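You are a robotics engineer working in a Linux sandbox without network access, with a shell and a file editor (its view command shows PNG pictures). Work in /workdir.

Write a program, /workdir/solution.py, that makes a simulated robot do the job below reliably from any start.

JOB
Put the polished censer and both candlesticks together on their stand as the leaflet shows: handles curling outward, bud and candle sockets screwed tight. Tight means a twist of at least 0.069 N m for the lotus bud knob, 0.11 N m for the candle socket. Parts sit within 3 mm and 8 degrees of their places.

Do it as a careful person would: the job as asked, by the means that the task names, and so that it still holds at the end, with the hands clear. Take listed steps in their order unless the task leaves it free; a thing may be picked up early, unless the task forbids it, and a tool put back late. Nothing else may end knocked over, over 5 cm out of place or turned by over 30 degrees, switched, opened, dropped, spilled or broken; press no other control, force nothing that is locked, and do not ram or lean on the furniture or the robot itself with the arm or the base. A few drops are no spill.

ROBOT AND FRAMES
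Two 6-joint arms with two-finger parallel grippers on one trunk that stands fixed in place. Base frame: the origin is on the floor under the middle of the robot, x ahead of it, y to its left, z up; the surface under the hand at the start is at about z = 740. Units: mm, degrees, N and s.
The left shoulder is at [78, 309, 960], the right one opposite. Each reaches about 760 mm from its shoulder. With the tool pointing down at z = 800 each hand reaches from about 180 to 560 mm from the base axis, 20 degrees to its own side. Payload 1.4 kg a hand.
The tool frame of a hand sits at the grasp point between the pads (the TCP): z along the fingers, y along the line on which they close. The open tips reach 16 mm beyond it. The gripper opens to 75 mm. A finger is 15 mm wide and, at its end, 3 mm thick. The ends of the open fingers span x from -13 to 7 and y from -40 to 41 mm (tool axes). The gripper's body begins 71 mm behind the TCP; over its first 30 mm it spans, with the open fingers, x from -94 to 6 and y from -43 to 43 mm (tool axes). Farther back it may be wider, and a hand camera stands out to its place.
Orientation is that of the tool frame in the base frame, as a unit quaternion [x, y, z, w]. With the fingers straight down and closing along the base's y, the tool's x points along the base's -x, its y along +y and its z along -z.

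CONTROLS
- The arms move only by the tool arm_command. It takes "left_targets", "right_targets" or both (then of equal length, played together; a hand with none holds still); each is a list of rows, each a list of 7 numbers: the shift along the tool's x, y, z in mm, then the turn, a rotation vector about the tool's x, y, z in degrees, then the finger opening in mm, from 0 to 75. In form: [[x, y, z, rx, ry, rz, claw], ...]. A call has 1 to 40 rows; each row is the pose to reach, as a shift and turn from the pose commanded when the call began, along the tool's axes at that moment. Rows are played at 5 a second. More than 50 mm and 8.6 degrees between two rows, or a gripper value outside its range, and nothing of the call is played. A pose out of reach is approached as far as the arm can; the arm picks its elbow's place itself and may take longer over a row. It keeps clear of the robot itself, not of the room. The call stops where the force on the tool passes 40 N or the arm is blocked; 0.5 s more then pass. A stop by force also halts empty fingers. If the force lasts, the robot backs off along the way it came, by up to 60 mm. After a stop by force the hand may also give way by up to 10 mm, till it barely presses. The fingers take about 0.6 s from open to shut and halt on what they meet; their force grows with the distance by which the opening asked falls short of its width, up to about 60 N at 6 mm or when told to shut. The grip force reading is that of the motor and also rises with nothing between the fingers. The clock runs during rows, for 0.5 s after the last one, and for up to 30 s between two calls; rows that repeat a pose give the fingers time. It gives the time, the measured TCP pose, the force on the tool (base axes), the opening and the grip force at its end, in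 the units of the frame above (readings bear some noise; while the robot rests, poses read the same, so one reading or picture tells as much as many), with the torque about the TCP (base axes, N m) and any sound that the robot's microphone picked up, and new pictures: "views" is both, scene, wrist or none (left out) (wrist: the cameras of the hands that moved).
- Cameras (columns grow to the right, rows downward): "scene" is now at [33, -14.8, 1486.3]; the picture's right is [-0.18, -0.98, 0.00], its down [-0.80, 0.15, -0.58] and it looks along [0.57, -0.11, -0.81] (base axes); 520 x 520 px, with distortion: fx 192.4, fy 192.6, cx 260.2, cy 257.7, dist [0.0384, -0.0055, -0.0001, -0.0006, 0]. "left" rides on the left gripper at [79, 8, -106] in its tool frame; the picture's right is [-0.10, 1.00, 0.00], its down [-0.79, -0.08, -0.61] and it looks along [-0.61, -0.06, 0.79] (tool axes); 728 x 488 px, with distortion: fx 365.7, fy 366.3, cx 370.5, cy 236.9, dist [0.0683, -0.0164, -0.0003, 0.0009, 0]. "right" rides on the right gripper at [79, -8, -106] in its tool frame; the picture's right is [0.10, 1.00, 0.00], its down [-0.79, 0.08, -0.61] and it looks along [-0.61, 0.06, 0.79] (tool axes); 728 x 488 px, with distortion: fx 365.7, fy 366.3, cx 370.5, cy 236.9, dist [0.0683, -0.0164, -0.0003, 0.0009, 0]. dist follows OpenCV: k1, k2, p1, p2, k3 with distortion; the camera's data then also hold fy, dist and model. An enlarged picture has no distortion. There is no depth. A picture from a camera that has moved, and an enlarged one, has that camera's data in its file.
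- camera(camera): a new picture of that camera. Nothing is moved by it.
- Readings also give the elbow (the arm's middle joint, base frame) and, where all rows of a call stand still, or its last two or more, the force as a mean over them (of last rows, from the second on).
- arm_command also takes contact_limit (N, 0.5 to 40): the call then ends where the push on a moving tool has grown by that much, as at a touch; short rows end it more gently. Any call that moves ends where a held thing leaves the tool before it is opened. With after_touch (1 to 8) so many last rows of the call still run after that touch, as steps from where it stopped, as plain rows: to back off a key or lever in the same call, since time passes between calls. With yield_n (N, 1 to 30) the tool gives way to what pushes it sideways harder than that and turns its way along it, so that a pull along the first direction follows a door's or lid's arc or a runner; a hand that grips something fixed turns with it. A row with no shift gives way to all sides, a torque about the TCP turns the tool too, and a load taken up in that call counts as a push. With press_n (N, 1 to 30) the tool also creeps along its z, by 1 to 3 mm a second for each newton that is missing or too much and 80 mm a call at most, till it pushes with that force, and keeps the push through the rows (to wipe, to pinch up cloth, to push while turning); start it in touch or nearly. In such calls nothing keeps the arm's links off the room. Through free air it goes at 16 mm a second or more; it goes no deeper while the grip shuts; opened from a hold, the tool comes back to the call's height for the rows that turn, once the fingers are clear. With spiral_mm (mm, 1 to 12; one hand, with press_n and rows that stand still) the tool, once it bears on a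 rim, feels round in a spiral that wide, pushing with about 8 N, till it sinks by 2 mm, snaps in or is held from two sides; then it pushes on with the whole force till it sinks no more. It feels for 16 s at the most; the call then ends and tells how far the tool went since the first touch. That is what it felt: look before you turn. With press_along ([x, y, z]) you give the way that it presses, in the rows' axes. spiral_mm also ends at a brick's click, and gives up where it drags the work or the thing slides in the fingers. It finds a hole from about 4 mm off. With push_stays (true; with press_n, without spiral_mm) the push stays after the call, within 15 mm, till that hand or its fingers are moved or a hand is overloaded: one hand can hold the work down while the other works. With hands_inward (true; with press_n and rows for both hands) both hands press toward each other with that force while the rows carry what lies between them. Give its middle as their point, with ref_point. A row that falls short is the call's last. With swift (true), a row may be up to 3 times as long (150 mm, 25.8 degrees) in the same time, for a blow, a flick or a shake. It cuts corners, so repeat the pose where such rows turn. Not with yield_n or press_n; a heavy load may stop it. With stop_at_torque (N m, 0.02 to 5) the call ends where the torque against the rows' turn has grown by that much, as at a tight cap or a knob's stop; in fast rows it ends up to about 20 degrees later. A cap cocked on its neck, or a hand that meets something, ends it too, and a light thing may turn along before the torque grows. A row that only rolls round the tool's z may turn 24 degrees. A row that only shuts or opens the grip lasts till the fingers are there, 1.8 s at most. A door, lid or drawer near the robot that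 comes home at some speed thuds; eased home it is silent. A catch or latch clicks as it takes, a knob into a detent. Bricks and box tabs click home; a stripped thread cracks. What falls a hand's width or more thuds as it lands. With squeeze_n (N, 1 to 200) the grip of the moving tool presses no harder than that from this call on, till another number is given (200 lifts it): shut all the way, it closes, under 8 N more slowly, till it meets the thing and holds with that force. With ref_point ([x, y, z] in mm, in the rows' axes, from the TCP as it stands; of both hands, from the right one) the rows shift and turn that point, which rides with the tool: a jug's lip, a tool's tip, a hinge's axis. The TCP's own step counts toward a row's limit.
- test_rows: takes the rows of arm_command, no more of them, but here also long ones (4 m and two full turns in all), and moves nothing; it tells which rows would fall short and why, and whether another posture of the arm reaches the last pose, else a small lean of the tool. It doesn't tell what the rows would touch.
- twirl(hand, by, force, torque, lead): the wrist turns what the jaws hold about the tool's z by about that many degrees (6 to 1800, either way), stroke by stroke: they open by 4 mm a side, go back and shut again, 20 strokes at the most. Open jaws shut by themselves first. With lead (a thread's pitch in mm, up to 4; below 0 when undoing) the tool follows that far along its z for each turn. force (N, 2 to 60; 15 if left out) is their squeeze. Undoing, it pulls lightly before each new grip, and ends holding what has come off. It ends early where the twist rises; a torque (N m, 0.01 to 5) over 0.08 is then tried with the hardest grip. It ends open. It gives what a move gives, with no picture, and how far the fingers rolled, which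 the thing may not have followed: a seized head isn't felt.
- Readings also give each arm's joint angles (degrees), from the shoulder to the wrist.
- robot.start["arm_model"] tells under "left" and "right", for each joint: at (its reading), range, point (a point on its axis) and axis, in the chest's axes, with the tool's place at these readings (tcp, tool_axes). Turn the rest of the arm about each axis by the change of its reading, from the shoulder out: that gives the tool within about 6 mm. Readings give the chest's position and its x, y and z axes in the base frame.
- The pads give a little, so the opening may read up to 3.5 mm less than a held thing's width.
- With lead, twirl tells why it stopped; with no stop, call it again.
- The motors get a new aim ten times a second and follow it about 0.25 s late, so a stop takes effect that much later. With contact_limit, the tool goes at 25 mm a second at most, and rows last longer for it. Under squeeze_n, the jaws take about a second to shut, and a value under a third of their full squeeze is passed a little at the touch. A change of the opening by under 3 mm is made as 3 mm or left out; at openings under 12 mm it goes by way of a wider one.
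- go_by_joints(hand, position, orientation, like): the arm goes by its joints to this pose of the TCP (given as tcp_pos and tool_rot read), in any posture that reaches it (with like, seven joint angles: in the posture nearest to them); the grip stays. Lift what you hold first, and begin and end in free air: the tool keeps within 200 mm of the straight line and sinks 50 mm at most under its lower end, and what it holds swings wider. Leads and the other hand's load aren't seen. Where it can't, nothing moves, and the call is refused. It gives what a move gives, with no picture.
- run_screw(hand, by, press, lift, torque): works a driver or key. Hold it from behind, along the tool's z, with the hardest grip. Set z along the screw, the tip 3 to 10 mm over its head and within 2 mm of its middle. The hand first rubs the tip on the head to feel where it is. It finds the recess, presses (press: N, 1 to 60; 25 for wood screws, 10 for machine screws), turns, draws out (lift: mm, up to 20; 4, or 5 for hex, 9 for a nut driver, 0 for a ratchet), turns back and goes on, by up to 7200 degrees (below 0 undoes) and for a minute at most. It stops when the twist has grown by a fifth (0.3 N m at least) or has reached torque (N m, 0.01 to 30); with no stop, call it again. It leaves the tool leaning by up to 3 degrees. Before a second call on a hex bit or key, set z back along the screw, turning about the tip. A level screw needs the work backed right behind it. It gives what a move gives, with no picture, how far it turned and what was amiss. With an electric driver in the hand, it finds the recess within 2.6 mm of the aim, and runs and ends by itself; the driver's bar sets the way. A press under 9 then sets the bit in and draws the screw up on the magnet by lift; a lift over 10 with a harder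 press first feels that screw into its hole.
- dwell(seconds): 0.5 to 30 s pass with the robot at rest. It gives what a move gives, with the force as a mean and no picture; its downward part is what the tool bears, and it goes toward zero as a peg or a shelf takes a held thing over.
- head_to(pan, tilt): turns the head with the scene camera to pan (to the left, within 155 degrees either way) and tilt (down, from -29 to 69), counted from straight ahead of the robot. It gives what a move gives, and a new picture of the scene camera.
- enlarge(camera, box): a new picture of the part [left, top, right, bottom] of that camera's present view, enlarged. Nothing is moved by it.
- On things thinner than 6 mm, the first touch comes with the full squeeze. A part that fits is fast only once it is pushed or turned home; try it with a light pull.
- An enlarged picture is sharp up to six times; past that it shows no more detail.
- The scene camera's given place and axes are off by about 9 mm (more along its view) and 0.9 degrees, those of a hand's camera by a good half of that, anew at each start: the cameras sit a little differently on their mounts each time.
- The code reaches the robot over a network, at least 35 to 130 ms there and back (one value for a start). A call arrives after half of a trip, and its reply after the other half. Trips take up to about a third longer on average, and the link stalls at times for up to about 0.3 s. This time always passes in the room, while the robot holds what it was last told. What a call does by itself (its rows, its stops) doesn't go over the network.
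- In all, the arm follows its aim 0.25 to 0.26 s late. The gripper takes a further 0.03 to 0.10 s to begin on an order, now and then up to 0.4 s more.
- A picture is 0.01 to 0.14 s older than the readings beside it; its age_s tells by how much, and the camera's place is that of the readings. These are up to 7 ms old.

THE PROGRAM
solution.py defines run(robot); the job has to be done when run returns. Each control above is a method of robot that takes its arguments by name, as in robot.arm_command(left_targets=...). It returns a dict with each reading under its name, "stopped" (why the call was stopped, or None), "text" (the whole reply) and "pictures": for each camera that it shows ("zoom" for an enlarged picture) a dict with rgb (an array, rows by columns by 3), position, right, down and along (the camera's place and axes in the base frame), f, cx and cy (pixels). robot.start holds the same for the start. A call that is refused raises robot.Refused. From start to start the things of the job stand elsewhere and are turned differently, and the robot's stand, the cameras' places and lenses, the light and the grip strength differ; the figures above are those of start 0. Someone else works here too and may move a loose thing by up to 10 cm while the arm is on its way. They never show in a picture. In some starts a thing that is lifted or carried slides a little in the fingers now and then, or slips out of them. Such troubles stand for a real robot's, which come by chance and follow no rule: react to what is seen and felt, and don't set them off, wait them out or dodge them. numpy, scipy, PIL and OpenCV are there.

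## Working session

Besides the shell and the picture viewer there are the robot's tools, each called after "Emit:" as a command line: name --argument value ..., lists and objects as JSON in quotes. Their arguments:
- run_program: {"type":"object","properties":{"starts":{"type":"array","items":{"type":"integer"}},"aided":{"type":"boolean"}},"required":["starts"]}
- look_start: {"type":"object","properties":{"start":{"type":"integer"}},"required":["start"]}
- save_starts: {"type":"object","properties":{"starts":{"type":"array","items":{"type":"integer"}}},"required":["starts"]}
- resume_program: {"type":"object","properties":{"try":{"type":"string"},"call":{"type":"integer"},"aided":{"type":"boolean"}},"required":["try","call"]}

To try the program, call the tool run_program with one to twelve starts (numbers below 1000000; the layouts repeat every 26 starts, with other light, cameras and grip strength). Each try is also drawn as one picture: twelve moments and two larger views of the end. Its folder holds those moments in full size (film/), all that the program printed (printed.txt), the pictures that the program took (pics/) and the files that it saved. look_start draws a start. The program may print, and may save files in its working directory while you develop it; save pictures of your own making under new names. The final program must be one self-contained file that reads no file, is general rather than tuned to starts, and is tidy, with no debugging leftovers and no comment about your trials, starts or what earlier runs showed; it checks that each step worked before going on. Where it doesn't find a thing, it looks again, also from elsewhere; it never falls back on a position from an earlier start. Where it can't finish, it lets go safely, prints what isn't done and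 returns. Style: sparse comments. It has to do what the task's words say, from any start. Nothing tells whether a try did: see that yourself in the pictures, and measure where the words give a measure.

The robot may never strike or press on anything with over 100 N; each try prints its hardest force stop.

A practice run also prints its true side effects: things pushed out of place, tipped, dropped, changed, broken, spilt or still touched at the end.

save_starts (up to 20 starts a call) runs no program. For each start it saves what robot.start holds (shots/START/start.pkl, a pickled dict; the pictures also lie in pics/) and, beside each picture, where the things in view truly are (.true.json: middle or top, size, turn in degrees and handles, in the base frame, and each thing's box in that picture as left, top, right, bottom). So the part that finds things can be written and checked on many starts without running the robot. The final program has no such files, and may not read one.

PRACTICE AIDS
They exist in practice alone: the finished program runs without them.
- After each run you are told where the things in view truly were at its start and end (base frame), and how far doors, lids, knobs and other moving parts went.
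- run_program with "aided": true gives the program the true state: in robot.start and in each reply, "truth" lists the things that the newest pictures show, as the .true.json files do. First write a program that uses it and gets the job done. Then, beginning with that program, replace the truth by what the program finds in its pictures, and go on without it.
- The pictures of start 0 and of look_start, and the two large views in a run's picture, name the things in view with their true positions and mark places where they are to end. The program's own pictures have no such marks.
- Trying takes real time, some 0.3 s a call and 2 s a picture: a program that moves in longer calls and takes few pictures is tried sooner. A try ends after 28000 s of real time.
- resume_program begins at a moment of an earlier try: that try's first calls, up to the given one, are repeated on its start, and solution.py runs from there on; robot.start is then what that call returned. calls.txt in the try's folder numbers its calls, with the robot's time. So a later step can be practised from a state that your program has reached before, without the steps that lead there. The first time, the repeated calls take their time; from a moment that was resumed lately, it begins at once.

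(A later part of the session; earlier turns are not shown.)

View /workdir/runs/063_start7/film.png

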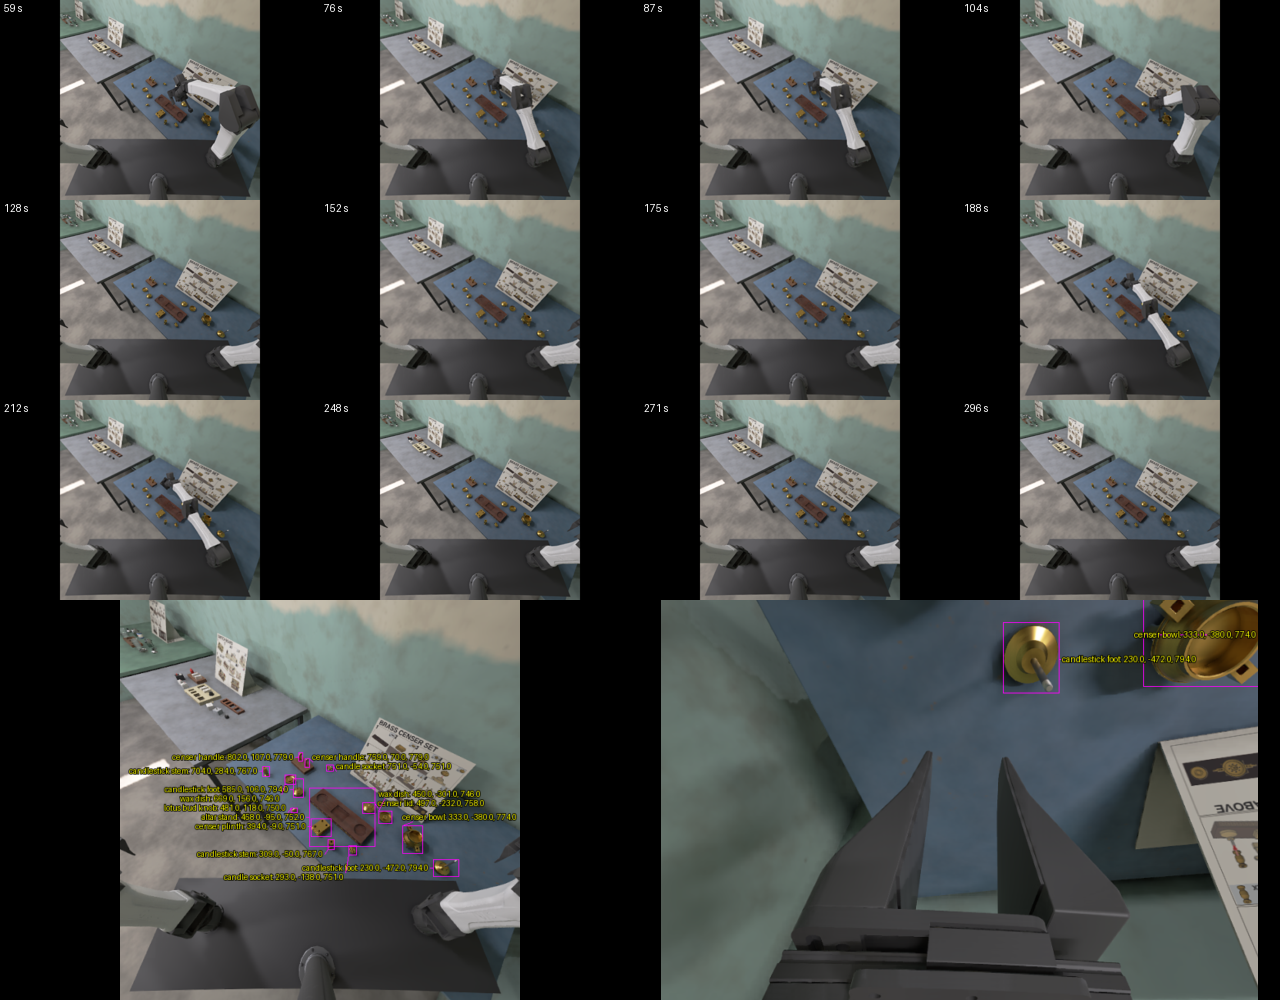

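```bash
cd /workdir; mkdir -p dev/src_tow && cp src/*.py dev/src_tow/ && for f in e_world f_plan g_job h_run; do cp dev/src_before_drag/$f.py src/$f.py; done; diff -rq src dev/src_before_drag; python build.py final; cat src/a_base.py src/b_shapes.py
```

```text
Files src/c_vision.py and dev/src_before_drag/c_vision.py differ
"""Assembles the brass censer set on its stand in the leaflet's order.

The scene camera maps the table; outlines of the known parts are fitted to the hand cameras' pictures,
which calibrates the arms and guides each part to its seat. Units: mm, degrees.
"""
from collections import Counter, namedtuple
from contextlib import suppress
from copy import copy
from functools import cache
from itertools import product

import cv2
import numpy as np
from scipy.linalg import block_diag
from scipy.optimize import linear_sum_assignment
from scipy.spatial import cKDTree
from scipy.spatial.transform import Rotation

TABLE = 740.0
SIDE = {'left': 1, 'right': -1}
inv, norm = np.linalg.inv, np.linalg.norm


class Trouble(Exception):
    """A step did not work out as planned."""


# ---------------------------------------------------------------- poses

def turn(i, j, angle):
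    a = np.radians(angle)
    T = np.zeros(np.shape(a) + (4, 4)) + np.eye(4)
    T[..., i, i] = T[..., j, j] = np.cos(a)
    T[..., j, i], T[..., i, j] = np.sin(a), -np.sin(a)
    return T


def rx(angle):
    return turn(1, 2, angle)


def ry(angle):
    return turn(2, 0, angle)


def rz(angle):
    return turn(0, 1, angle)


def shift(x=0, y=0, z=0):
    T = np.zeros(np.broadcast(x, y, z).shape + (4, 4)) + np.eye(4)
    T[..., 0, 3], T[..., 1, 3], T[..., 2, 3] = x, y, z
    return T


def pose(position, rotation):
    T = shift(*position)
    T[:3, :3] = rotation.as_matrix()
    return T


def apply(T, X):
    return X @ np.swapaxes(T[..., :3, :3], -1, -2) + (T[..., None, :3, 3] if T.ndim > 2 else T[:3, 3])


def nudge(T, d, about=None):
    """T shifted by d[:3] and turned by the rotation vector d[3:] about a point, its own origin by default."""
    about = T[:3, 3] if about is None else about
    return pose(about + d[:3], Rotation.from_rotvec(d[3:], degrees=True)) @ shift(*-about) @ T


def between(A, B):
    """The nudge that takes A to B."""
    R = Rotation.from_matrix(B[..., :3, :3] @ np.swapaxes(A[..., :3, :3], -1, -2))
    return np.concatenate([(B - A)[..., :3, 3], R.as_rotvec(degrees=True)], -1)


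def spread(sigma, axes=np.eye(4)):
    """Covariance of a nudge whose deviations are given along the axes of a pose."""
    A = block_diag(axes[:3, :3], axes[:3, :3]) * sigma
    return A @ A.T


def unit(v):
    return v / (norm(v, axis=-1, keepdims=True) + 1e-12)


def wrap(angle, period=360):
    return (angle + period / 2) % period - period / 2


def yaw(T):
    return np.degrees(np.arctan2(-T[..., 0, 1], T[..., 1, 1]))


def tilt(T):
    return np.degrees(np.arccos(np.clip(T[..., 2, 2], -1, 1)))
# ---------------------------------------------------------------- shapes

def lathe(profile, x=0, y=0):
    n = 48 if max(r for r, _ in profile) > 13 else 28
    a = np.arange(n) * 2 * np.pi / n
    return np.array([np.c_[x + r * np.cos(a), y + r * np.sin(a), np.full(n, z)] for r, z in profile])


def boxes(rings):
    return np.array([[[x1, y0, z], [x1, y1, z], [x0, y1, z], [x0, y0, z]] for x0, x1, y0, y1, z in rings], float)


def slab(profile, x=0):
    return boxes([(x - a, x + a, -b, b, z) for a, b, z in profile])


def plate(profile, half):
    return boxes([(x0, x1, -half, half, z) for x0, x1, z in profile])


class Shape:
    """A solid made of lofts (stacks of rings); a loft that runs downward is a hole."""

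    def __init__(self, lofts, colour='brass', steel=(), step=1.2, cell=.5, crease=33):
        self.solids = [L for L in lofts if L[-1, 0, 2] > L[0, 0, 2]]
        self.colour, self.cell = colour, cell
        self.corners = np.concatenate([L.reshape(-1, 3) for L in self.solids])
        self.lo, self.hi = self.corners.min(0), self.corners.max(0)
        self.mid = (self.lo + self.hi) / 2
        self.radius = norm(self.corners - self.mid, axis=1).max()
        self._sample_edges(lofts, steel, step, crease)
        self._fill(lofts)
        self._sample_skin()

    def _sample_edges(self, lofts, steel, step, crease):
        rows, tinted = [], []
        for i, L in enumerate(lofts):
            hole, ahead = L[-1, 0, 2] < L[0, 0, 2], np.roll(L, -1, 1)
            faces = unit(np.cross(ahead[:-1] - L[1:], ahead[1:] - L[:-1]))
            up = np.zeros_like(faces[:1]) + [0, 0, 1]
            capped = np.concatenate([up if hole else -up, faces, up])
            rings = np.stack([L, ahead, capped[:-1], capped[1:]], 2).reshape(-1, 4, 3)
            seams = np.stack([L[:-1], L[1:], faces, np.roll(faces, 1, 1)], 2).reshape(-1, 4, 3)
            rows += [rings, seams]
            tinted += [not hole and i not in steel] * (len(rings) + len(seams))
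        E = np.concatenate(rows)
        length = norm(E[:, 1] - E[:, 0], axis=1)
        n = np.maximum(1, np.round(length / step)).astype(int)
        i = np.repeat(np.arange(len(E)), n)
        t = (np.arange(len(i)) - np.repeat(np.cumsum(n) - n, n) + .5) / n[i]
        self.points = E[i, 0] + (E[i, 1] - E[i, 0]) * t[:, None]
        self.tangent, self.face_a, self.face_b = unit(E[i, 1] - E[i, 0]), E[i, 2], E[i, 3]
        self.length, self.tinted = (length / n)[i], np.array(tinted)[i]
        self.sharp = (self.face_a * self.face_b).sum(1) < np.cos(np.radians(crease))

    def _fill(self, lofts):
        self.origin = self.lo - 2 * self.cell
        grid = np.zeros(np.ceil((self.hi - self.lo) / self.cell).astype(int)[::-1] + 5, np.uint8)
        for L in lofts:
            hole = L[-1, 0, 2] < L[0, 0, 2]
            L = L[::-1] if hole else L
            z, inset = L[:, 0, 2], (-1 if hole else .8) * self.cell
            for k, layer in enumerate(grid):
                h = self.origin[2] + k * self.cell
                if z[0] + inset <= h <= z[-1] - inset:
                    u = np.interp(h, z, np.arange(len(z)))
                    j = min(int(u), len(z) - 2)
                    ring = (L[j] + (L[j + 1] - L[j]) * (u - j) - self.origin)[:, :2] / self.cell
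                    cv2.fillPoly(layer, [np.round(ring * 16).astype(np.int32)], int(not hole), shift=4)
        self.grid = np.array([cv2.erode(layer, np.ones((3, 3))) for layer in grid], bool)

    def _sample_skin(self):
        padded = np.pad(self.grid, 1)
        inner = np.logical_and.reduce([np.roll(padded, s, a) for s in (-1, 1) for a in range(3)])[1:-1, 1:-1, 1:-1]
        X = np.r_[self.points, np.argwhere(self.grid & ~inner)[:, ::-1] * self.cell + self.origin]
        self.skin, self.rough = (X[np.unique(np.floor(X / d), axis=0, return_index=True)[1]]
                                 for d in (max(3, 2 * self.cell), 9))

    def around(self, X, radius):
        """The shape with only those of its edges that lie near a point."""
        part, near = copy(self), norm(self.points - X, axis=1) < radius
        for name in 'points', 'tangent', 'face_a', 'face_b', 'length', 'tinted', 'sharp':
            setattr(part, name, getattr(self, name)[near])
        return part

    def hides(self, T, X, eye):
        """Which of the points X the shape, standing at T, hides from the eye."""
        X = (X - T[:3, 3]) @ T[:3, :3]
        ray = (eye - T[:3, 3]) @ T[:3, :3] - X
        far = norm(ray, axis=1)
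        ray = ray / far[:, None] + 1e-9
        a, b = (self.lo - X) / ray, (self.hi - X) / ray
        t0 = np.maximum(np.minimum(a, b).max(1), 2.4 * self.cell)
        t1 = np.minimum(np.maximum(a, b).min(1), far)
        hidden = t1 > t0
        t = t0[hidden, None] + (t1 - t0)[hidden, None] * np.linspace(0, 1, 48) ** 1.3
        at = (X[hidden, None] + ray[hidden, None] * t[..., None] - self.origin) / self.cell + .5
        at = np.clip(at.astype(np.int32), 0, np.array(self.grid.shape[::-1]) - 1)
        hidden[hidden] = self.grid[at[..., 2], at[..., 1], at[..., 0]].any(1)
        return hidden


LEGS = [(x, y) for x in (-21, 21) for y in (-14, 14)]
EAR, PEG, RECESS, HOLES = 44, 12.3, 115, (-28, 28)
SHAPES = {
    'stand': Shape([slab([(155, 48, 0), (155, 48, 25)]), slab([(36.6, 26.6, 25), (36.6, 26.6, 19)])]
                   + [lathe([(26.7, 25), (26.7, 19)], x) for x in (-RECESS, RECESS)], 'wood', step=2.5, cell=1),
    'block': Shape([slab([(60, 35, 0), (60, 35, 22)])] + [slab([(3.4, 3.4, 22), (3.4, 3.4, 9)], x) for x in HOLES],
                   'wood', step=2, cell=1),
    'leaflet': Shape([boxes([(-211, 211, -91, -80, 0), (-211, 211, 91, 102, 266)])], 'paper', step=6, cell=3),
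    'plinth': Shape([slab([(35, 25, 0), (36, 26, 1), (36, 26, 12), (35.4, 25.4, 12.7)]),
                     slab([(33, 24, 12.7), (33, 24, 22)])] + [lathe([(5.15, 22), (5.15, 15)], *p) for p in LEGS]),
    'bowl': Shape([lathe([(14.6, 17.9), (32.7, 28.8), (36.5, 37.8), (36.5, 43.6), (33.9, 51.9), (27.4, 58.1),
                          (27, 68.8)])]
                  + [lathe([(2, 0), (3.9, 1.4), (3.9, 10.6), (7, 21.5), (7, 24)], *p) for p in LEGS]
                  + [slab([(11.9, 7, 36.4), (11.9, 7, 52.7)], x) for x in (-EAR, EAR)]
                  + [lathe([(23.9, 68.8), (23.9, 30)])]
                  + [slab([(3.4, 3.3, 52.7), (3.4, 3.3, 40)], x) for x in (-EAR, EAR)]),
    'lid': Shape([lathe([(21.5, 0), (23.4, 2), (23.4, 6.5)]),
                  lathe([(28, 6), (28, 15), (22, 22), (10, 27), (2.5, 27.7)]),
                  lathe([(2.5, 27.4), (2.5, 35.6), (1.5, 36.6)])], steel=[2]),
    'bud': Shape([lathe([(8.9, 0), (10.7, 4.2), (10.7, 15.3), (7.3, 23.3), (1.2, 31.6)]),
                  lathe([(2.8, 11), (2.8, 1), (3.8, 0)])], step=.8),
    'handle': Shape([slab([(2, 2, 0), (2.9, 2.9, 1.3), (2.9, 2.9, PEG)]),
                     plate([(-5.7, 10.7, PEG), (-3.9, 7.9, 36.5), (-3.5, 12.9, 42), (-1.6, 15.6, 45.1), (.3, 13.4, 48.2),
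                            (1.9, 12.8, 50.8), (3.7, 13.5, 53.7), (5.1, 15.5, 56), (17.5, 17.7, 57.4)], 2.9),
                     plate([(19.2 - 6.4 * np.cos(a), 19.2 + 6.4 * np.cos(a), 50.8 + 6.4 * np.sin(a))
                            for a in np.linspace(-1.4, 1.4, 9)], 3.2)], step=.8, crease=21.5),
    'foot': Shape([lathe([(25, 0), (26, 1), (26, 15), (15, 21), (9, 28.5), (11, 33.3)]),
                   lathe([(3, 33.3), (3, 107.3), (1.8, 108.5)])], steel=[1]),
    'stem': Shape([lathe([(11.5, 0), (11.5, 4), (7, 8), (7.5, 13), (12, 21), (12, 34), (7.5, 42), (7, 47), (11.5, 51),
                          (11.5, 55)]), lathe([(4.8, 55), (3.6, 54), (3.6, 0)])]),
    'dish': Shape([lathe([(22, 0), (28, 4), (28, 13)]), lathe([(26, 13), (26, 4), (20, 3.5)]),
                   lathe([(10, 3.5), (10, 10)]), lathe([(3.6, 10), (3.6, 0)])]),
    'socket': Shape([lathe([(9, 0), (11, 5), (11, 27), (12.5, 30)]), lathe([(8, 30), (8, 15)]),
                     lathe([(3.3, 11), (3.3, 1), (4.4, 0)])], step=.8),
}
NEEDED = Counter(stand=1, block=1, leaflet=1, plinth=1, bowl=1, lid=1, bud=1, handle=2, foot=2, stem=2, dish=2,
                 socket=2)
ROUND = {'lid', 'bud', 'foot', 'stem', 'dish', 'socket'}
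SCREWED = {'bud', 'socket'}
ROLLING = {'bud', 'socket', 'stem'}
FALLEN = {'bud': [ry(90), ry(113)], 'socket': [ry(87), ry(180)], 'stem': [ry(90)], 'bowl': [rx(62), ry(47.5)],
          'handle': [rx(90), rx(-90), ry(68.5), ry(-94)], 'foot': [ry(104), ry(90)]}

# A finger's sections from its root to its tip: z, back x, front x, inner y, outer y.
FINGER = np.array([(-71, -94, 8, 2.5, 28), (-44, -58.9, 7.2, 2.5, 18.4), (-29.7, -42.2, 7.2, .7, 12.5),
                   (-13.1, -28.8, 6.8, 0, 6.2), (14, -9.1, 6.1, 0, 1.9), (16, -4.6, 3.8, 0, .7)])


def finger_loft(side, gap=0, grow=0):
    rings = [[(front + grow, inner - grow, z), (front + grow, outer + grow, z),
              (back - grow, (outer if z > 0 else .7 * outer) + grow, z), (back - grow, inner - grow, z)][::side]
             for z, back, front, inner, outer in FINGER]
    L = (np.array(rings) + [0, gap / 2, 0]) * [1, side, 1]
    L[-1, :, 2] += grow
    return L


FINGER_SHAPES = {side: Shape([finger_loft(side, grow=.8)], None, step=4, cell=1) for side in (1, -1)}
PALM_SHAPE = Shape([slab([(55, 100, -110), (55, 100, -58)], -42)], None, step=20, cell=4)


class Body:
    """A shape at a pose. With a covariance, a fit may move it; it also follows its base."""

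    def __init__(self, shape, T, cov=None, base=None):
        self.shape, self.T, self.cov, self.base = shape, T, cov, base
        self.score = self.seen = self.contrast = 0

    @property
    def centre(self):
        return apply(self.T, self.shape.mid)

    def chain(self):
        """The body and all that it rests on."""
        return [self] + (self.base.chain() if self.base else [])


class Thing(Body):
    def __init__(self, kind, T):
        super().__init__(SHAPES[kind], T)
        self.kind, self.home = kind, kind == 'stand'
        self.lifts, self.turned, self.twists = 0, 0, []

    def sit(self, base, place):
        self.T, self.base, self.place = base.T @ place, base, place
        self.home = self.kind not in SCREWED and any(
            base.kind == STEPS[self.kind][0] and abs(T @ symmetries(self.kind) - place).max((1, 2)).min() < .01
            for T in STEPS[self.kind][1])


def symmetries(kind):
    return rz(np.arange(0, 360, 15 if kind in ROUND else 360 if kind == 'handle' else 180))


def resting(kind, T, height=TABLE):
    """T, raised or lowered till the shape stands on a level surface."""
    return shift(z=height - apply(T, SHAPES[kind].corners)[:, 2].min()) @ T


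# The leaflet's steps: a part, what it goes on, its places there and how deep it sinks into them.
STEPS = {'plinth': ('stand', [shift(z=19)], 6), 'bowl': ('plinth', [shift(z=15)], 7), 'lid': ('bowl', [shift(z=62.8)], 6),
         'bud': ('lid', [shift(z=27.4)], 9.2), 'handle': ('bowl', [rz(a) @ shift(EAR, 0, 52.7 - PEG) for a in (0, 180)], PEG),
         'foot': ('stand', [shift(x, 0, 19) for x in (-RECESS, RECESS)], 6), 'stem': ('foot', [shift(z=33.3)], 75.2),
         'dish': ('foot', [shift(z=88.3)], 20.2), 'socket': ('foot', [shift(z=98.3)], 10.2)}


class Seat(namedtuple('Seat', 'base T depth')):
    @property
    def pose(self):
        return self.base.T @ self.T


def occupant(things, seat):
    return next((t for t in things if t.base is seat.base and norm((t.T - seat.pose)[:3, 3]) < 7), None)


def open_seats(things, kind):
    """The seats that still lack their part, from right to left."""
    base_kind, places, depth = STEPS[kind]
    seats = [Seat(t, T, depth) for t in things if t.kind == base_kind and t.home for T in places]
    return sorted((s for s in seats if not getattr(occupant(things, s), 'home', False)), key=lambda s: s.pose[1, 3])


def handle_stations(things):
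    """Every way in which a handle can stand in the block or in an ear of the bowl."""
    holes = {'block': [shift(x, 0, 22 - PEG) for x in HOLES], 'bowl': STEPS['handle'][1]}
    return [Seat(t, T @ rz(a), PEG) for t in things if t.kind == 'block' or t.home
            for T in holes.get(t.kind, ()) for a in range(0, 360, 90)]
```

```bash
cd /workdir; cat src/c_vision.py
```

```text
# ---------------------------------------------------------------- pictures

def camera_pose(pic):
    return pose(pic['position'], Rotation.from_matrix(np.c_[pic['right'], pic['down'], pic['along']]))


def stitch(pics):
    """One picture out of enlargements that share their viewpoint."""
    f = min(p['f'] for p in pics)
    ends = np.array([(np.array([(0, 0), p['rgb'].shape[1::-1]]) - (p['cx'], p['cy'])) / p['f'] for p in pics])
    lo, hi = ends[:, 0].min(0), ends[:, 1].max(0)
    size, centre = tuple(int(v) for v in (hi - lo) * f), -lo * f
    total = 0
    for p in pics:
        k = f / p['f']
        ramps = [np.minimum(np.arange(n) + 1, n - np.arange(n)).clip(0, 30) for n in p['rgb'].shape[:2]]
        weight = np.minimum.outer(*ramps)[..., None] ** 2
        place = np.array([[k, 0, centre[0] - k * p['cx']], [0, k, centre[1] - k * p['cy']]])
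        total = total + cv2.warpAffine(np.dstack([p['rgb'] * weight, weight]).astype(np.float32), place, size)
    rgb = (total[..., :3] / np.maximum(total[..., 3:], 1e-3)).round().astype(np.uint8)
    return dict(pics[0], rgb=rgb, f=f, cx=centre[0], cy=centre[1])


class View:
    """A picture without distortion and the pose T of its camera."""

    def __init__(self, pic, T=None):
        self.rgb, self.f, self.c = pic['rgb'], pic['f'], np.array([pic['cx'], pic['cy']])
        if 'dist' in pic:
            K, plain = (np.array([[self.f, 0, self.c[0]], [0, fy, self.c[1]], [0, 0, 1]]) for fy in (pic['fy'], self.f))
            self.rgb = cv2.undistort(self.rgb, K, np.array(pic['dist']), None, plain)
        self.T = camera_pose(pic) if T is None else T
        self.size = np.array(self.rgb.shape[1::-1])
        self.valid = cv2.erode(self.rgb.any(2).astype(np.uint8), np.ones((9, 9)), borderValue=0) > 0
        self._levels, self._masks = {}, None

    def level(self, blur):
        if blur not in self._levels:
            self._levels[blur] = np.log(cv2.GaussianBlur(self.rgb.astype(np.float32), (0, 0), blur) + 25)
        return self._levels[blur]

    def mask(self, colour):
        if self._masks is None:
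            L = np.log(cv2.GaussianBlur(self.rgb.astype(np.float32), (0, 0), 1) + 6)
            red, warm = L[..., 0] - L[..., 1], L[..., 1] - L[..., 2]
            blue = (red + warm < -.12) & (warm < 0)
            if blue.mean() > .05:
                red = red - np.clip(np.median(red[blue]) + .15, -.08, .08)
                warm = warm - np.clip(np.median(warm[blue]) + .13, -.08, .08)
            brass = (warm > .28 + .8 * np.maximum(red, 0)) & (red > -.15)
            masks = dict(table=(red + warm < -.13) & (warm < 0), brass=brass, wood=(red > .17) & (warm < .1 + .9 * red))
            masks['paper'] = ~masks['table'] & ~masks['wood'] & (L[..., 1] > 4.3)
            self._masks = {k: cv2.morphologyEx(m.astype(np.uint8), cv2.MORPH_CLOSE, np.ones((3, 3)))
                           for k, m in masks.items()}
        return self._masks[colour]

    def local(self, X):
        return (X - self.T[:3, 3]) @ self.T[:3, :3]

    def project(self, X):
        X = self.local(X)
        return self.f * X[..., :2] / np.maximum(X[..., 2:], 1) + self.c

    def on_level(self, u, height):
        ray = self.T[:3, :3] @ np.r_[(u - self.c) / self.f, 1]
        return self.T[:3, 3] + ray * (height - self.T[2, 3]) / min(ray[2], -1e-3)

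    def paint(self, image, body, origin=0, scale=1, value=1):
        for L in body.shape.solids:
            X = apply(body.T, L)
            if self.local(X)[..., 2].min() > 10:
                u = np.round(((self.project(X) - origin + .5) / scale - .5) * 16).astype(np.int32)
                for j in range(len(L) - 1):
                    cv2.fillConvexPoly(image, cv2.convexHull(u[j:j + 2].reshape(-1, 2)), value, shift=4)
        return image


def read_at(image, u):
    u = u.astype(np.float32).reshape(len(u), -1, 2)
    return cv2.remap(image, u[..., 0], u[..., 1], cv2.INTER_LINEAR, borderMode=cv2.BORDER_REPLICATE)


# ---------------------------------------------------------------- fitting shapes to pictures

Outline = namedtuple('Outline', 'X u normal rim spacing')


def outline(view, body, blockers, most=400, border=0):
    """Points on the body's visible edges, with their pixels and outward normals in the picture."""
    shape, eye = body.shape, view.T[:3, 3]
    toward = (eye - body.T[:3, 3]) @ body.T[:3, :3] - shape.points
    a, b = (np.einsum('ij,ij->i', face, toward) > 0 for face in (shape.face_a, shape.face_b))
    k = np.flatnonzero((a != b) | (a & shape.sharp))
    X = apply(body.T, shape.points[k])
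    u = view.project(X)
    keep = (view.local(X)[:, 2] > 20) & (u > -border).all(1) & (u < view.size - 1 + border).all(1)
    if not border:
        keep[keep] = view.valid[tuple(u[keep].astype(int).T[::-1])]
    stride = 1 + keep.sum() // (2 * most)
    k, X = k[keep][::stride], X[keep][::stride]
    sight = unit(body.centre - eye)
    for other in blockers:
        off = other.centre - eye
        if len(k) and norm(np.cross(off, sight)) < other.shape.radius + shape.radius * 1.3:
            keep = ~other.shape.hides(other.T, X, eye)
            k, X = k[keep], X[keep]
    u, R = view.project(X), .1 * body.T[:3, :3].T
    along = view.project(X + shape.tangent[k] @ R) - u
    normal = unit(along[:, ::-1] * [1, -1])
    outward = view.project(X + (shape.face_a + shape.face_b)[k] @ R) - u
    normal *= np.where((outward * normal).sum(1) < 0, -1, 1)[:, None]
    keep = norm(along, axis=1) * view.local(X)[:, 2] / view.f > .025
    spacing = norm(along, axis=1) * 10 * shape.length[k] * stride
    return Outline(X[keep], u[keep], normal[keep], ((a != b) & shape.tinted)[k][keep], spacing[keep])


def edges(view, line, reach):
    """Offsets along each normal, and how much each looks like an edge."""
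    step = max(1, round(reach / 16))
    d = np.arange(-np.ceil(reach / step) - 2, np.ceil(reach / step) + 3) * step
    aside = line.normal[:, ::-1] * [-1.5 * step, 1.5 * step]
    rays = [read_at(view.level(.8 * step), (line.u + s * aside)[:, None] + line.normal[:, None] * d[:, None])
            for s in (-1, 0, 1)]
    mean = sum(rays) / 3
    slope = norm(mean[:, 2:] - mean[:, :-2], axis=2)
    a, b, c = slope[:, :-2], slope[:, 1:-1], slope[:, 2:]
    peak = (b > a) & (b >= c) & (b > .025)
    clean = np.maximum(b - .7 * norm(rays[2] - rays[0], axis=2)[:, 2:-2], 0) ** 2
    offset = d[2:-2] + peak * step * .5 * (a - c) / np.minimum(a - 2 * b + c, -1e-9)
    return offset, peak * clean / (clean + .06 ** 2)


def pixel_rates(view, line, about):
    X = view.local(line.X)
    g = np.c_[line.normal, -(line.normal * X[:, :2]).sum(1) / X[:, 2]] * view.f / X[:, 2:] @ view.T[:3, :3].T
    return np.c_[g, np.radians(np.cross(line.X - about, g))]


def fit(view, bodies, others=(), camera=None, reach=(12, 6, 3)):
    """Moves the free bodies, and the camera if it has a covariance, so that the outlines meet the edges."""
    free = [b for b in bodies if b.cov is not None]
    prior = block_diag(*[inv(c) for c in [np.eye(6) * 1e-9 if camera is None else camera] + [b.cov for b in free]])
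    total, H = np.zeros(len(prior)), prior
    for px in reach:
        data = {}
        for body in bodies:
            body.score = body.seen = 0
            line = outline(view, body, [*bodies, *others])
            if len(line.u) >= 8:
                J = np.zeros((len(line.u), len(prior)))
                J[:, :6] = -pixel_rates(view, line, view.T[:3, 3])
                for i, mover in enumerate(free, 1):
                    if mover in body.chain():
                        J[:, 6 * i:6 * i + 6] = pixel_rates(view, line, mover.T[:3, 3])
                data[body] = (*edges(view, line, px), J, np.minimum(line.spacing / 60, .1), line)
        if not data:
            break
        offset, strength, J, share = (np.concatenate([row[i] for row in data.values()]) for i in range(4))
        d = np.zeros(len(prior))
        for s in np.geomspace(px / 2, max(px / 6, .6), 8):
            miss = offset - (J @ d)[:, None]
            p = strength * np.exp(-.5 * (miss / s) ** 2)
            p *= share[:, None] / (p.sum(1, keepdims=True) + .15) / s ** 2
            H = (J.T * p.sum(1)) @ J + prior
            d = d + np.linalg.solve(H, J.T @ (p * miss).sum(1) - prior @ (total + d))
        total += d
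        for body, (offset, strength, J, share, line) in data.items():
            hit = (strength * np.exp(-.5 * (offset - (J @ d)[:, None]) ** 2)).max(1)
            body.score, body.seen = np.average(hit, weights=line.spacing), line.spacing.sum()
            body.contrast = body.score
            if body.shape.colour and line.rim.any():
                sides = read_at(view.mask(body.shape.colour), line.u[:, None] + line.normal[:, None] * [[-4], [4]])
                body.contrast = (sides[line.rim] @ [1., -1.]).mean()
        view.T = nudge(view.T, d[:6])
        pivots = {b: b.T[:3, 3] for b in free}
        for body in bodies:
            for mover in body.chain():
                if mover in pivots:
                    body.T = nudge(body.T, d[6:].reshape(-1, 6)[free.index(mover)], pivots[mover])
    return inv(H)


def search(view, bodies, others, cov, about, rng):
    """The common nudge of the bodies, within its covariance, that lays them best over their colours."""
    lines = {b: outline(view, b, [b, *others], 60, view.f * .2) for b in bodies}
    mean, scatter, info = np.zeros(6), 1.5 * cov, inv(cov)
    for n, blur in ((2500, 6), (800, 5), (500, 3), (400, 2), (400, 2)):
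        blur *= view.f / 365
        d = rng.multivariate_normal(mean, scatter, n)
        R = Rotation.from_rotvec(d[:, 3:], degrees=True).as_matrix()
        soft = {c: cv2.GaussianBlur((view.mask(c) * view.valid).astype(np.float32), (0, 0), blur)
                for c in {b.shape.colour for b in bodies}}
        score = -np.einsum('ni,ij,nj->n', d, info, d)
        for body, line in lines.items():
            if line.rim.any():
                u = view.project((line.X[line.rim] - about) @ R.transpose(0, 2, 1) + (about + d[:, :3])[:, None])
                step = line.normal[line.rim] * blur
                gain = read_at(soft[body.shape.colour], u - step) - read_at(soft[body.shape.colour], u + step)
                gain *= ((u > blur * 3) & (u < view.size - blur * 3)).all(2)
                score += gain @ line.spacing[line.rim] * 365 / view.f
        elite = d[np.argsort(-score)[:12]]
        mean, scatter = elite[0], (elite - elite[0]).T @ (elite - elite[0]) / 24 + scatter * .08
    return mean


# ---------------------------------------------------------------- finding things

def level_cov(lateral, turning):
    return spread([lateral, lateral, .001, .001, .001, turning])


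def ways_to_rest(kind):
    upright = [0] if kind in ROUND else np.arange(0, 360 if kind == 'leaflet' else 180, 10)
    ways = [] if kind == 'handle' else [rz(upright)]
    ways += [rz([0] if kind in ROUND and tilt(T) > 170 else np.arange(0, 360, 20)) @ T for T in FALLEN.get(kind, ())]
    return ways


def judge(view, thing, others, woods, blob, region):
    """Fits a guessed thing and rates it by its edges and by how well it covers its blob."""
    px = view.f / view.local(thing.centre)[2]
    if thing.kind == 'leaflet':
        d = search(view, [thing], others, level_cov(25, 6), thing.centre, np.random.default_rng(0))
        thing.T = nudge(thing.T, d, thing.centre)
    thing.cov = level_cov(8, 12)
    fit(view, [thing], others, reach=np.array([.25, .1, 0, 0]) * px * min(thing.shape.radius, 60) + 3)
    stamp = view.paint(np.zeros_like(blob), thing) * view.valid * region
    for wood in woods:
        if wood.shape.hides(wood.T, apply(thing.T, thing.shape.rough), view.T[:3, 3]).mean() > .05:
            view.paint(stamp, wood, value=0)
    shared, own, whole = (cv2.countNonZero(m) for m in (stamp & blob, stamp, blob))
    thing.rating = .5 * thing.score + shared / max(own, 1) * (shared / whole) ** .7
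    return thing


def propped(view, thing, others):
    """The best fit of a loose thing under the assumption that one of its sides lies on something."""
    corners, fits = apply(thing.T, thing.shape.corners), []
    reach = np.array([.15, .08, .04]) * view.f / view.local(thing.centre)[2] * min(thing.shape.radius, 60) + 2
    for way in rz(yaw(thing.T) + np.arange(0, 360, 45)):
        angle = min(1000 / np.ptp(corners @ way[:3, 1]), 20)
        body = Thing(thing.kind, nudge(thing.T, np.r_[0, 0, 0, angle * way[:3, 0]], thing.centre))
        for slant, px in ((angle / 2, reach), (angle / 4, reach[1:]), (.001, reach[1:])):
            body.T, body.cov = resting(thing.kind, body.T, corners[:, 2].min()), spread([6, 6, .001, slant, slant, 4])
            fit(view, [body], others, reach=px)
        fits.append(body)
    return max(fits, key=lambda b: b.score)


def guesses(view, kind, spot, votes, floor):
    """The placings of a kind of thing near a pixel that gather the most votes."""
    shape = SHAPES[kind]
    spot = view.on_level(spot, floor + min(shape.mid[2], 25))
    px = view.f / view.local(spot)[2]
    scale = max(1, round(px * shape.radius / 22))
    half = int(px * shape.radius / scale * 1.15) + 2
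    corner = np.round(view.project(spot)) - 2 * half * scale
    place = np.array([[1, 0, -corner[0]], [0, 1, -corner[1]]])
    window = cv2.resize(cv2.warpAffine(votes, place, (4 * half * scale,) * 2), (4 * half,) * 2,
                        interpolation=cv2.INTER_AREA)
    for way in ways_to_rest(kind):
        found = []
        for R in way:
            thing = Thing(kind, resting(kind, R @ shift(*-shape.mid), floor))
            thing.T = shift(*(view.on_level(view.project(spot), thing.centre[2]) - thing.centre)) @ thing.T
            stamp = view.paint(np.zeros((2 * half,) * 2, np.float32), thing, corner + half * scale, scale)
            _, gain, _, at = cv2.minMaxLoc(cv2.matchTemplate(window, stamp, cv2.TM_CCORR))
            u = view.project(thing.centre) + (np.array(at) - half) * scale
            thing.T = shift(*(view.on_level(u, thing.centre[2]) - thing.centre)) @ thing.T
            found.append((gain * scale ** 2, thing))
        yield from sorted(found, key=lambda pair: -pair[0])[:4]


def find(view, known, others=()):
    """Things that the picture shows and that are missing from the known ones."""
    blue = cv2.morphologyEx(view.mask('table'), cv2.MORPH_OPEN, np.ones((15, 15)))
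    if not blue.any():
        return []
    top = cv2.fillConvexPoly(np.zeros_like(blue), cv2.convexHull(cv2.findNonZero(blue)), 1)
    have = list(known)
    for colour in 'paper', 'wood':
        have += lying_about(view, have, others, colour, top, bool(known) and colour == 'wood')
    for least in .62, .62:
        have += seated(view, have, others, least)
        have += lying_about(view, have, others, 'brass', top, bool(known))
    have += seated(view, have, others, .42)
    return have[len(known):]


def floor_at(X, woods, border=0):
    """The height of the table, or of the wooden thing that stands on it, under a point."""
    return TABLE + max([w.shape.hi[2] for w in woods if (abs(apply(inv(w.T), X)) < w.shape.hi + border)[:2].all()] + [0])


def lying_about(view, known, others, colour, region, maybe_aslant):
    """Missing things of one colour that lie loose within a region of the picture."""
    slots = [k for k in (NEEDED - Counter(t.kind for t in known)).elements() if SHAPES[k].colour == colour]
    if not slots:
        return []
    woods = [t for t in known if t.shape.colour == 'wood' and colour == 'brass']
    taken = np.zeros_like(region)
    for body in [*others] + [t for t in known if t.shape.colour in (colour, 'paper')]:
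        view.paint(taken, body)
    free = region * view.valid * (1 - cv2.dilate(taken, np.ones((7, 7))))
    mask = view.mask(colour) * free
    against = (free * (1. - mask) * np.where(view.mask('table'), 1, .2)).astype(np.float32)
    mask = cv2.morphologyEx(cv2.morphologyEx(mask, cv2.MORPH_OPEN, np.ones((4, 4))), cv2.MORPH_CLOSE, np.ones((7, 7)))
    n, labels, stats, spots = cv2.connectedComponentsWithStats(mask)
    rows, found = [], []
    for i in range(1, n):
        area, px = stats[i, 4], view.f / view.local(view.on_level(spots[i], TABLE))[2]
        if area > {'brass': 150, 'wood': 2000, 'paper': 8000}[colour] * px ** 2:
            blob = (labels == i).astype(np.uint8)
            floors = {TABLE, floor_at(view.on_level(spots[i], TABLE + 35), woods, 25)}
            options = [(gain, t) for kind, floor in product(set(slots), floors)
                       for gain, t in guesses(view, kind, spots[i], blob - against, floor)
                       if floor in (floor_at(t.centre, woods, -4), floor_at(t.centre, woods, 6))]
            least = max([.6 * gain for gain, _ in options] + [.2 * area])
            rated = [judge(view, t, [*known, *others], woods, blob, region) for gain, t in options if gain > least]
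            rows.append({t.kind: t for t in sorted(rated, key=lambda t: t.rating)})
            if maybe_aslant and all(t.score < .65 or t.rating < 1 for t in rated):
                for level in list(rows[-1].values()):
                    aslant = judge(view, propped(view, level, [*known, *others]), [*known, *others], woods, blob, region)
                    note('aslant', level.kind, level.score, level.rating, aslant.score, aslant.rating, tilt(level.T), tilt(aslant.T), (aslant.centre - level.centre)[2])
                    if aslant.score > level.score + .12 and (aslant.centre - level.centre)[2] > 3:
                        aslant.rating -= .05
                        rows[-1][level.kind] = aslant
    worth = np.array([[max(row[k].rating - .75, 0) ** 2 if k in row else 0 for k in slots] for row in rows])
    for i, j in zip(*linear_sum_assignment(worth, maximize=True)) if rows else ():
        if worth[i, j] and not any(overlap(rows[i][slots[j]], t) for t in known + found if t.kind != 'leaflet'):
            found.append(rows[i][slots[j]])
    return found


def overlap(a, b):
    if norm(a.centre - b.centre) > a.shape.radius + b.shape.radius:
        return False
    inside = [apply(inv(q.T) @ p.T, p.shape.rough) for p, q in ((a, b), (b, a))]
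    return any(((X > q.shape.lo + 1) & (X < q.shape.hi - 1)).all(1).mean() > .25 for X, q in zip(inside, (b, a)))


def seated(view, known, others, least):
    """Missing parts that the picture shows on their seats, or in the block."""
    have = list(known)
    for kind in STEPS:
        for _ in range(NEEDED[kind] - sum(t.kind == kind for t in have)):
            options = []
            for seat in handle_stations(have) if kind == 'handle' else open_seats(have, kind):
                for height in ((0, 4) if kind in SCREWED else (0,)) if not occupant(have, seat) else ():
                    thing = Thing(kind, seat.pose)
                    thing.sit(seat.base, seat.T @ shift(z=height))
                    thing.cov = level_cov(1, 2)
                    fit(view, [thing], [*have, *others], reach=(4, 3))
                    thing.rating = (thing.score + .5 * thing.contrast) * (thing.seen > 60)
                    options.append(thing)
            best = max(options, key=lambda t: t.rating, default=None)
            if best and best.rating > (least if kind in SCREWED else max(least, .55)):
                have.append(best)
    return have[len(known):]
```

```bash
cd /workdir; cat src/d_arm.py
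```

```text
# ---------------------------------------------------------------- arms

# Joints: azimuth, shoulder, elbow, wrist pitch, wrist yaw, roll.
LO, HI = np.array([-148, -88, 2, -88, -88, -118]), np.array([148, 118, 175, 88, 88, 118])
STIFFNESS = np.radians([80, 80, 80, 10, 10, 10])
# Friction as degrees of lag: without load, and for each N m that the joint bears.
FRICTION, LOAD_FRICTION = np.array([.55, .28, .2, .53, .7, .62]), np.array([0, .154, .137, .38, .73, .7])
BACKLASH = .19
MASS = dict(stand=.5, plinth=.2, bowl=.26, lid=.08, bud=.02, handle=.02, foot=.155, stem=.06, dish=.05, socket=.03)
UPPER, FORE, KINK, WRIST = 264, 252.25, 13.76, 74
TCP, PAD = shift(44, 0, 166.3), np.array([-2.5, 0, 9])
ROOT = {hand: shift(60, 300 * side, 960) for hand, side in SIDE.items()}
WANDER = np.array([.7, .7, .7, .2, .2, .2])
GIRTH = np.array([95, 95, 90, 90, 90, 100, 100, 75, 75])


def fk(hand, q):
    q = np.moveaxis(q, -1, 0)
    arm = ROOT[hand] @ rz(q[0]) @ shift(20) @ ry(q[1]) @ shift(z=UPPER) @ ry(q[2] - KINK) @ shift(z=FORE)
    return arm @ ry(q[3] + KINK) @ shift(z=WRIST) @ rx(q[4]) @ rz(q[5]) @ TCP


def ik(hand, T):
    """Joint angles for tool poses; NaN where they are out of reach."""
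    T = inv(ROOT[hand]) @ T @ inv(TCP)
    x, y, z = np.moveaxis(T[..., :3, 3], -1, 0)
    azimuth = np.arctan2(y, x)
    M = rz(-np.degrees(azimuth)) @ T
    pitch = np.arctan2(M[..., 0, 2], M[..., 2, 2]) % (2 * np.pi)
    r, z = np.hypot(x, y) - 20 - WRIST * np.sin(pitch), z - WRIST * np.cos(pitch)
    c = (r * r + z * z - UPPER ** 2 - FORE ** 2) / (2 * UPPER * FORE)
    bend = np.arccos(np.where(abs(c) < 1, c, np.nan))
    shoulder = np.arctan2(r, z) - np.arctan2(FORE * np.sin(bend), UPPER + FORE * c)
    elbow = bend + np.radians(KINK)
    return np.degrees(np.stack([azimuth, shoulder, elbow, pitch - shoulder - elbow,
                                -np.arcsin(M[..., 1, 2].clip(-1, 1)), np.arctan2(M[..., 1, 0], M[..., 1, 1])], -1))


def skeleton(hand, q):
    """The centres of balls, as wide as GIRTH, that cover the arm and the hand."""
    T, q = fk(hand, q), np.moveaxis(q, -1, 0)
    fore = ROOT[hand] @ rz(q[0]) @ shift(20) @ ry(q[1]) @ shift(z=UPPER)
    return np.concatenate([apply(fore, np.array([(0, 0, -UPPER / 2)])),
                           apply(fore @ ry(q[2] - KINK), np.linspace(0, (0, 0, FORE), 4)),
                           apply(T, np.array([(-44, 0, -166), (-44, 0, -90), (0, 0, 0), (70, 0, -106)]))], -2)


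def margin(q):
    return np.nan_to_num(np.minimum(q - LO, HI - q).min(-1), nan=-99)


def rates(function, x):
    """Derivatives of a pose, as nudges."""
    return between(function(x), np.array([function(x + d) for d in np.eye(len(x)) * .01])).T * 100


class Arm:
    """One arm with its friction, its sag and what the pictures have shown about its errors."""

    def __init__(self, robot, hand):
        self.robot, self.hand, self.side = robot, hand, SIDE[hand]
        self.read(robot.start)
        self.aim, self.opening = self.q, 75
        self.held = self.grip = self.gripped = None
        axes = np.array([[-.0995 * self.side, .995, 0], [-.79, -.079 * self.side, -.608], [-.605, -.0605 * self.side, .794]])
        self.mount = pose([79, 8 * self.side, -106], Rotation.from_matrix(axes.T))
        # Offsets of the joints, of the arm's root and, for the present posture only, of the tool.
        self.errors, self.learnt_at = np.zeros(18), self.q
        self.cov = np.diag(np.r_[1.5, 1, 1, 4, 3, 3, 20, 14, 7, .6, .8, .8, WANDER] ** 2)

    def read(self, reply):
        a, s = reply[f'{self.hand}_joint angles'], -self.side
        q = np.array([s * a[0], a[1], a[3], a[4], s * (a[5] - 90), s * a[6]])
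        J = rates(lambda x: fk(self.hand, x), q)[:3]
        miss = reply[f'{self.hand}_tcp_pos'] - fk(self.hand, q)[:3, 3]
        self.q = q + J.T @ np.linalg.solve(J @ J.T + 2 * np.eye(3), miss)
        self.gap, self.reply = reply[f'{self.hand}_finger_gap'], reply

    def moved(self, reply, aims):
        """Reads the reply to a move. The azimuth's motor follows small commands through its gear's play; the arm does not."""
        azimuth = self.q[0]
        self.read(reply)
        if abs(aims[:, 0] - azimuth).max() > .45:
            azimuth = self.q[0] - .9 * BACKLASH * np.tanh(4 * (aims[-1, 0] - self.q[0]))
        self.q[0], self.aim = np.clip(azimuth, self.q[0] - BACKLASH, self.q[0] + BACKLASH), aims[-1]

    def true(self, q, errors=None):
        e = self.errors if errors is None else errors
        root = nudge(np.eye(4), e[6:12], ROOT[self.hand][:3, 3])
        return root @ fk(self.hand, q + e[:6]) @ nudge(np.eye(4), e[12:])

    def solve(self, T):
        e = self.errors
        root = nudge(np.eye(4), e[6:12], ROOT[self.hand][:3, 3])
        return ik(self.hand, inv(root) @ T @ inv(nudge(np.eye(4), e[12:]))) - e[:6]

    @property
    def tool(self):
        return self.true(self.q)

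    def bodies(self):
        """The hand and what it holds."""
        T = self.tool
        hand = [Body(PALM_SHAPE, T)] + [Body(S, T @ shift(y=s * self.gap / 2)) for s, S in FINGER_SHAPES.items()]
        if self.held:
            self.held.T = T @ self.grip
            hand.append(self.held)
        return hand

    def camera(self):
        """The expected pose of the hand's camera, and its covariance."""
        kept = np.r_[np.ones(12), np.full(6, np.exp(-norm(self.q - self.learnt_at) / 25))]
        self.cov = self.cov * np.outer(kept, kept) + np.diag((1 - (kept * .98) ** 2) * np.r_[np.zeros(12), WANDER] ** 2)
        self.errors, self.learnt_at = self.errors * kept, self.q
        self.H = rates(lambda e: self.true(self.q, e) @ self.mount, self.errors)
        return self.tool @ self.mount, self.H @ self.cov @ self.H.T

    def learn(self, T, cov):
        """Takes over the camera's pose and covariance from a fit."""
        expected = self.H @ self.cov @ self.H.T
        gain = self.cov @ self.H.T @ inv(expected)
        for _ in range(3):
            self.errors = self.errors + gain @ between(self.tool @ self.mount, T)
        self.cov = self.cov - gain @ (expected - cov) @ gain.T

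    def fit_mount(self, picture):
        """Finds the camera's place on the hand from the outline of the open fingers."""
        view, found = View(picture), []
        fingers = [Body(Shape([finger_loft(s, self.gap)[1:]], None, step=.8, cell=1, crease=180), np.eye(4))
                   for s in (1, -1)]
        root = Body(Shape([slab([(55, 100, -110), (55, 100, -40)], -42)], None, step=20, cell=1), np.eye(4))
        for x, y in product((-7, 0, 7), repeat=2):
            view.T = self.mount @ shift(x, y)
            fit(view, fingers, [root], spread([4.5] * 3 + [.3] * 3), np.array([18, 10, 6, 4, 2.5, 2]) * view.f / 365)
            found.append((min(f.score for f in fingers), view.T))
        score, T = max(found, key=lambda pair: pair[0])
        if score > .5:
            self.mount = T
        return score > .5

    def drag(self, q):
        """By how much a command has to allow for weight, and for friction."""
        near = np.asarray(q)[..., None, :] + np.vstack([np.zeros(6), np.eye(6) * .1])
        T, upper, fore = fk(self.hand, near), np.radians(near[..., 1]), np.radians(near[..., 1] + near[..., 2] - KINK)
        own = T[..., 2, :] @ (-44, 0, -110, 1) + 391 * np.cos(upper) + 128 * np.cos(fore)
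        load = own * 0
        if self.held:
            load = MASS[self.held.kind] * T[..., 2, :] @ self.grip @ (0, 0, min(self.held.shape.mid[2], 28), 1)
        own, load = ((e[..., 1:] - e[..., :1]) * .00981 / np.radians(.1) for e in (own, load))
        return (.035 * own + load) / STIFFNESS, FRICTION + LOAD_FRICTION * abs(own + load)

    def sync(self):
        """Makes the present pose the commanded one."""
        q, s = (self.q + self.drag(self.q)[0]).clip(LO + 1, HI - 1), -self.side
        T = fk(self.hand, q)
        with suppress(self.robot.Refused):
            self.moved(self.robot.go_by_joints(
                hand=self.hand, position=T[:3, 3].tolist(), orientation=Rotation.from_matrix(T[:3, :3]).as_quat().tolist(),
                like=[float(v) for v in (s * q[0], q[1], 0, q[2], q[3], 90 + s * q[4], s * q[5])]), q[None])

    def play(self, aims, swift=False):
        """Commands these joint angles, one row each."""
        aims = np.array([self.aim, *aims]).clip(LO + .5, HI - .5)
        if np.isnan(aims).any():
            raise Trouble(f'the {self.hand} arm cannot reach that far')
        step = between(fk(self.hand, aims[:-1]), fk(self.hand, aims[1:])) / (3 if swift else 1)
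        n = np.ceil(np.maximum(norm(step[:, :3], axis=1) / 44, norm(step[:, 3:], axis=1) / 8.2) + 1e-9).astype(int)
        aims = np.concatenate([np.linspace(a, b, k + 1)[1:] for a, b, k in zip(aims, aims[1:], n)])
        for i in range(0, len(aims), 40):
            D = inv(fk(self.hand, self.aim)) @ fk(self.hand, aims[i:i + 40])
            rows = np.c_[between(np.eye(4), D), np.full(len(D), self.opening)]
            self.moved(self.robot.arm_command(**{f'{self.hand}_targets': rows.tolist()}, swift=swift), aims[i:i + 40])
            if why := self.reply['stopped'] or 'out of reach' in self.reply['text'] and 'fell short':
                self.aim = self.q
                raise Trouble(f'the {self.hand} arm {why}')

    def follow(self, path, push=0, swift=False):
        """Goes through joint angles, leading each joint by its friction; push is a downward force on the pads."""
        lead, aims = np.zeros(6), []
        steps, pushes = np.diff([self.q, *path], axis=0), np.broadcast_to(push, len(path))
        for q, step, force, sag, friction in zip(path, steps, pushes, *self.drag(path)):
            lead = (lead + 6 * step).clip(-friction, friction)
            aims.append(q + lead + sag + (force * self.pushing(q) if force else 0))
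        self.play(aims, swift)
        if abs(self.q - path[-1]).max() > 8:
            raise Trouble(f'the {self.hand} arm did not get to its goal')

    def pushing(self, q):
        """How far the commands have to lie beyond the joints for each newton of downward push."""
        return -np.degrees(rates(lambda x: self.true(x) @ shift(*PAD), q)[2]) / 1000 / STIFFNESS

    def rest(self, rows):
        self.play([self.q + self.drag(self.q)[0]] * rows)

    def solve_by(self, joints, T, offset):
        """Joint angles that bring a frame on the tool to T, its place before all, by these joints alone."""
        q, weight = self.q.copy(), np.array([10, 10, 10, 1, 1, 1])
        for _ in range(3):
            J = rates(lambda x: self.true(x) @ offset, q)[:, joints] * weight[:, None]
            q[joints] += np.linalg.lstsq(J, between(self.true(q) @ offset, T) * weight, rcond=None)[0]
        return q

    def line_up(self, T, offset, tolerance, twist=2):
        """Sets the arm so that the shoulder alone will take a frame on the tool to T.

        Shoulder and elbow make no fine steps; the other joints do, by short pulses past their friction.
        """
        boost, way = np.zeros(6), np.zeros(6)
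        for attempt in range(14):
            q = self.solve_by([0, 1, 3, 4, 5], T, offset)
            coarse = (abs(q - self.q) > [.25, 9, 9, 9, 9, twist]) & (attempt < 5)
            if not coarse.any():
                q = self.solve_by([1, 3, 4], T, offset)
            miss = (q - self.q) * [1, 0, 0, 1, 1, 1]
            wide = abs(miss) * norm(rates(lambda x: self.true(x) @ offset, q)[:3], axis=0)
            if not coarse.any() and norm(wide) < tolerance * max(1, attempt / 7):
                return True
            moving = coarse | ((wide > .6 * tolerance) & [False, False, False, True, True, False])
            boost = np.where(np.sign(miss) == way, boost, -.12)
            before, way, (sag, friction) = self.q, np.sign(miss), self.drag(self.q)
            pulse = moving * (miss + way * (friction + boost))
            self.play([before + sag + pulse] * 2 + [before + sag + moving * miss])
            boost += moving * (.1 + .4 * abs(miss)).clip(0, .25) * ((self.q - before) * way < .4 * abs(miss))
        return False

    def lower(self, T, offset, pushes=2):
        """Lowers a frame on the tool to the height of T by the shoulder; returns how far it stays above."""
        down = np.eye(6)[1]
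        rate = -rates(lambda x: self.true(x) @ offset, self.q)[2, 1]

        def above():
            return (self.tool @ offset - T)[2, 3]

        self.follow(self.q + np.outer([.4, .7, .9, 1, 1], down) * above() / rate)
        for _ in range(pushes):
            if above() > 1:
                self.play([self.aim + down * min(above() / rate, .35)] * 2)
        return above()

    def fingers(self, opening, rows=4):
        self.opening = float(np.clip(opening, 0, 75))
        self.rest(rows)
```

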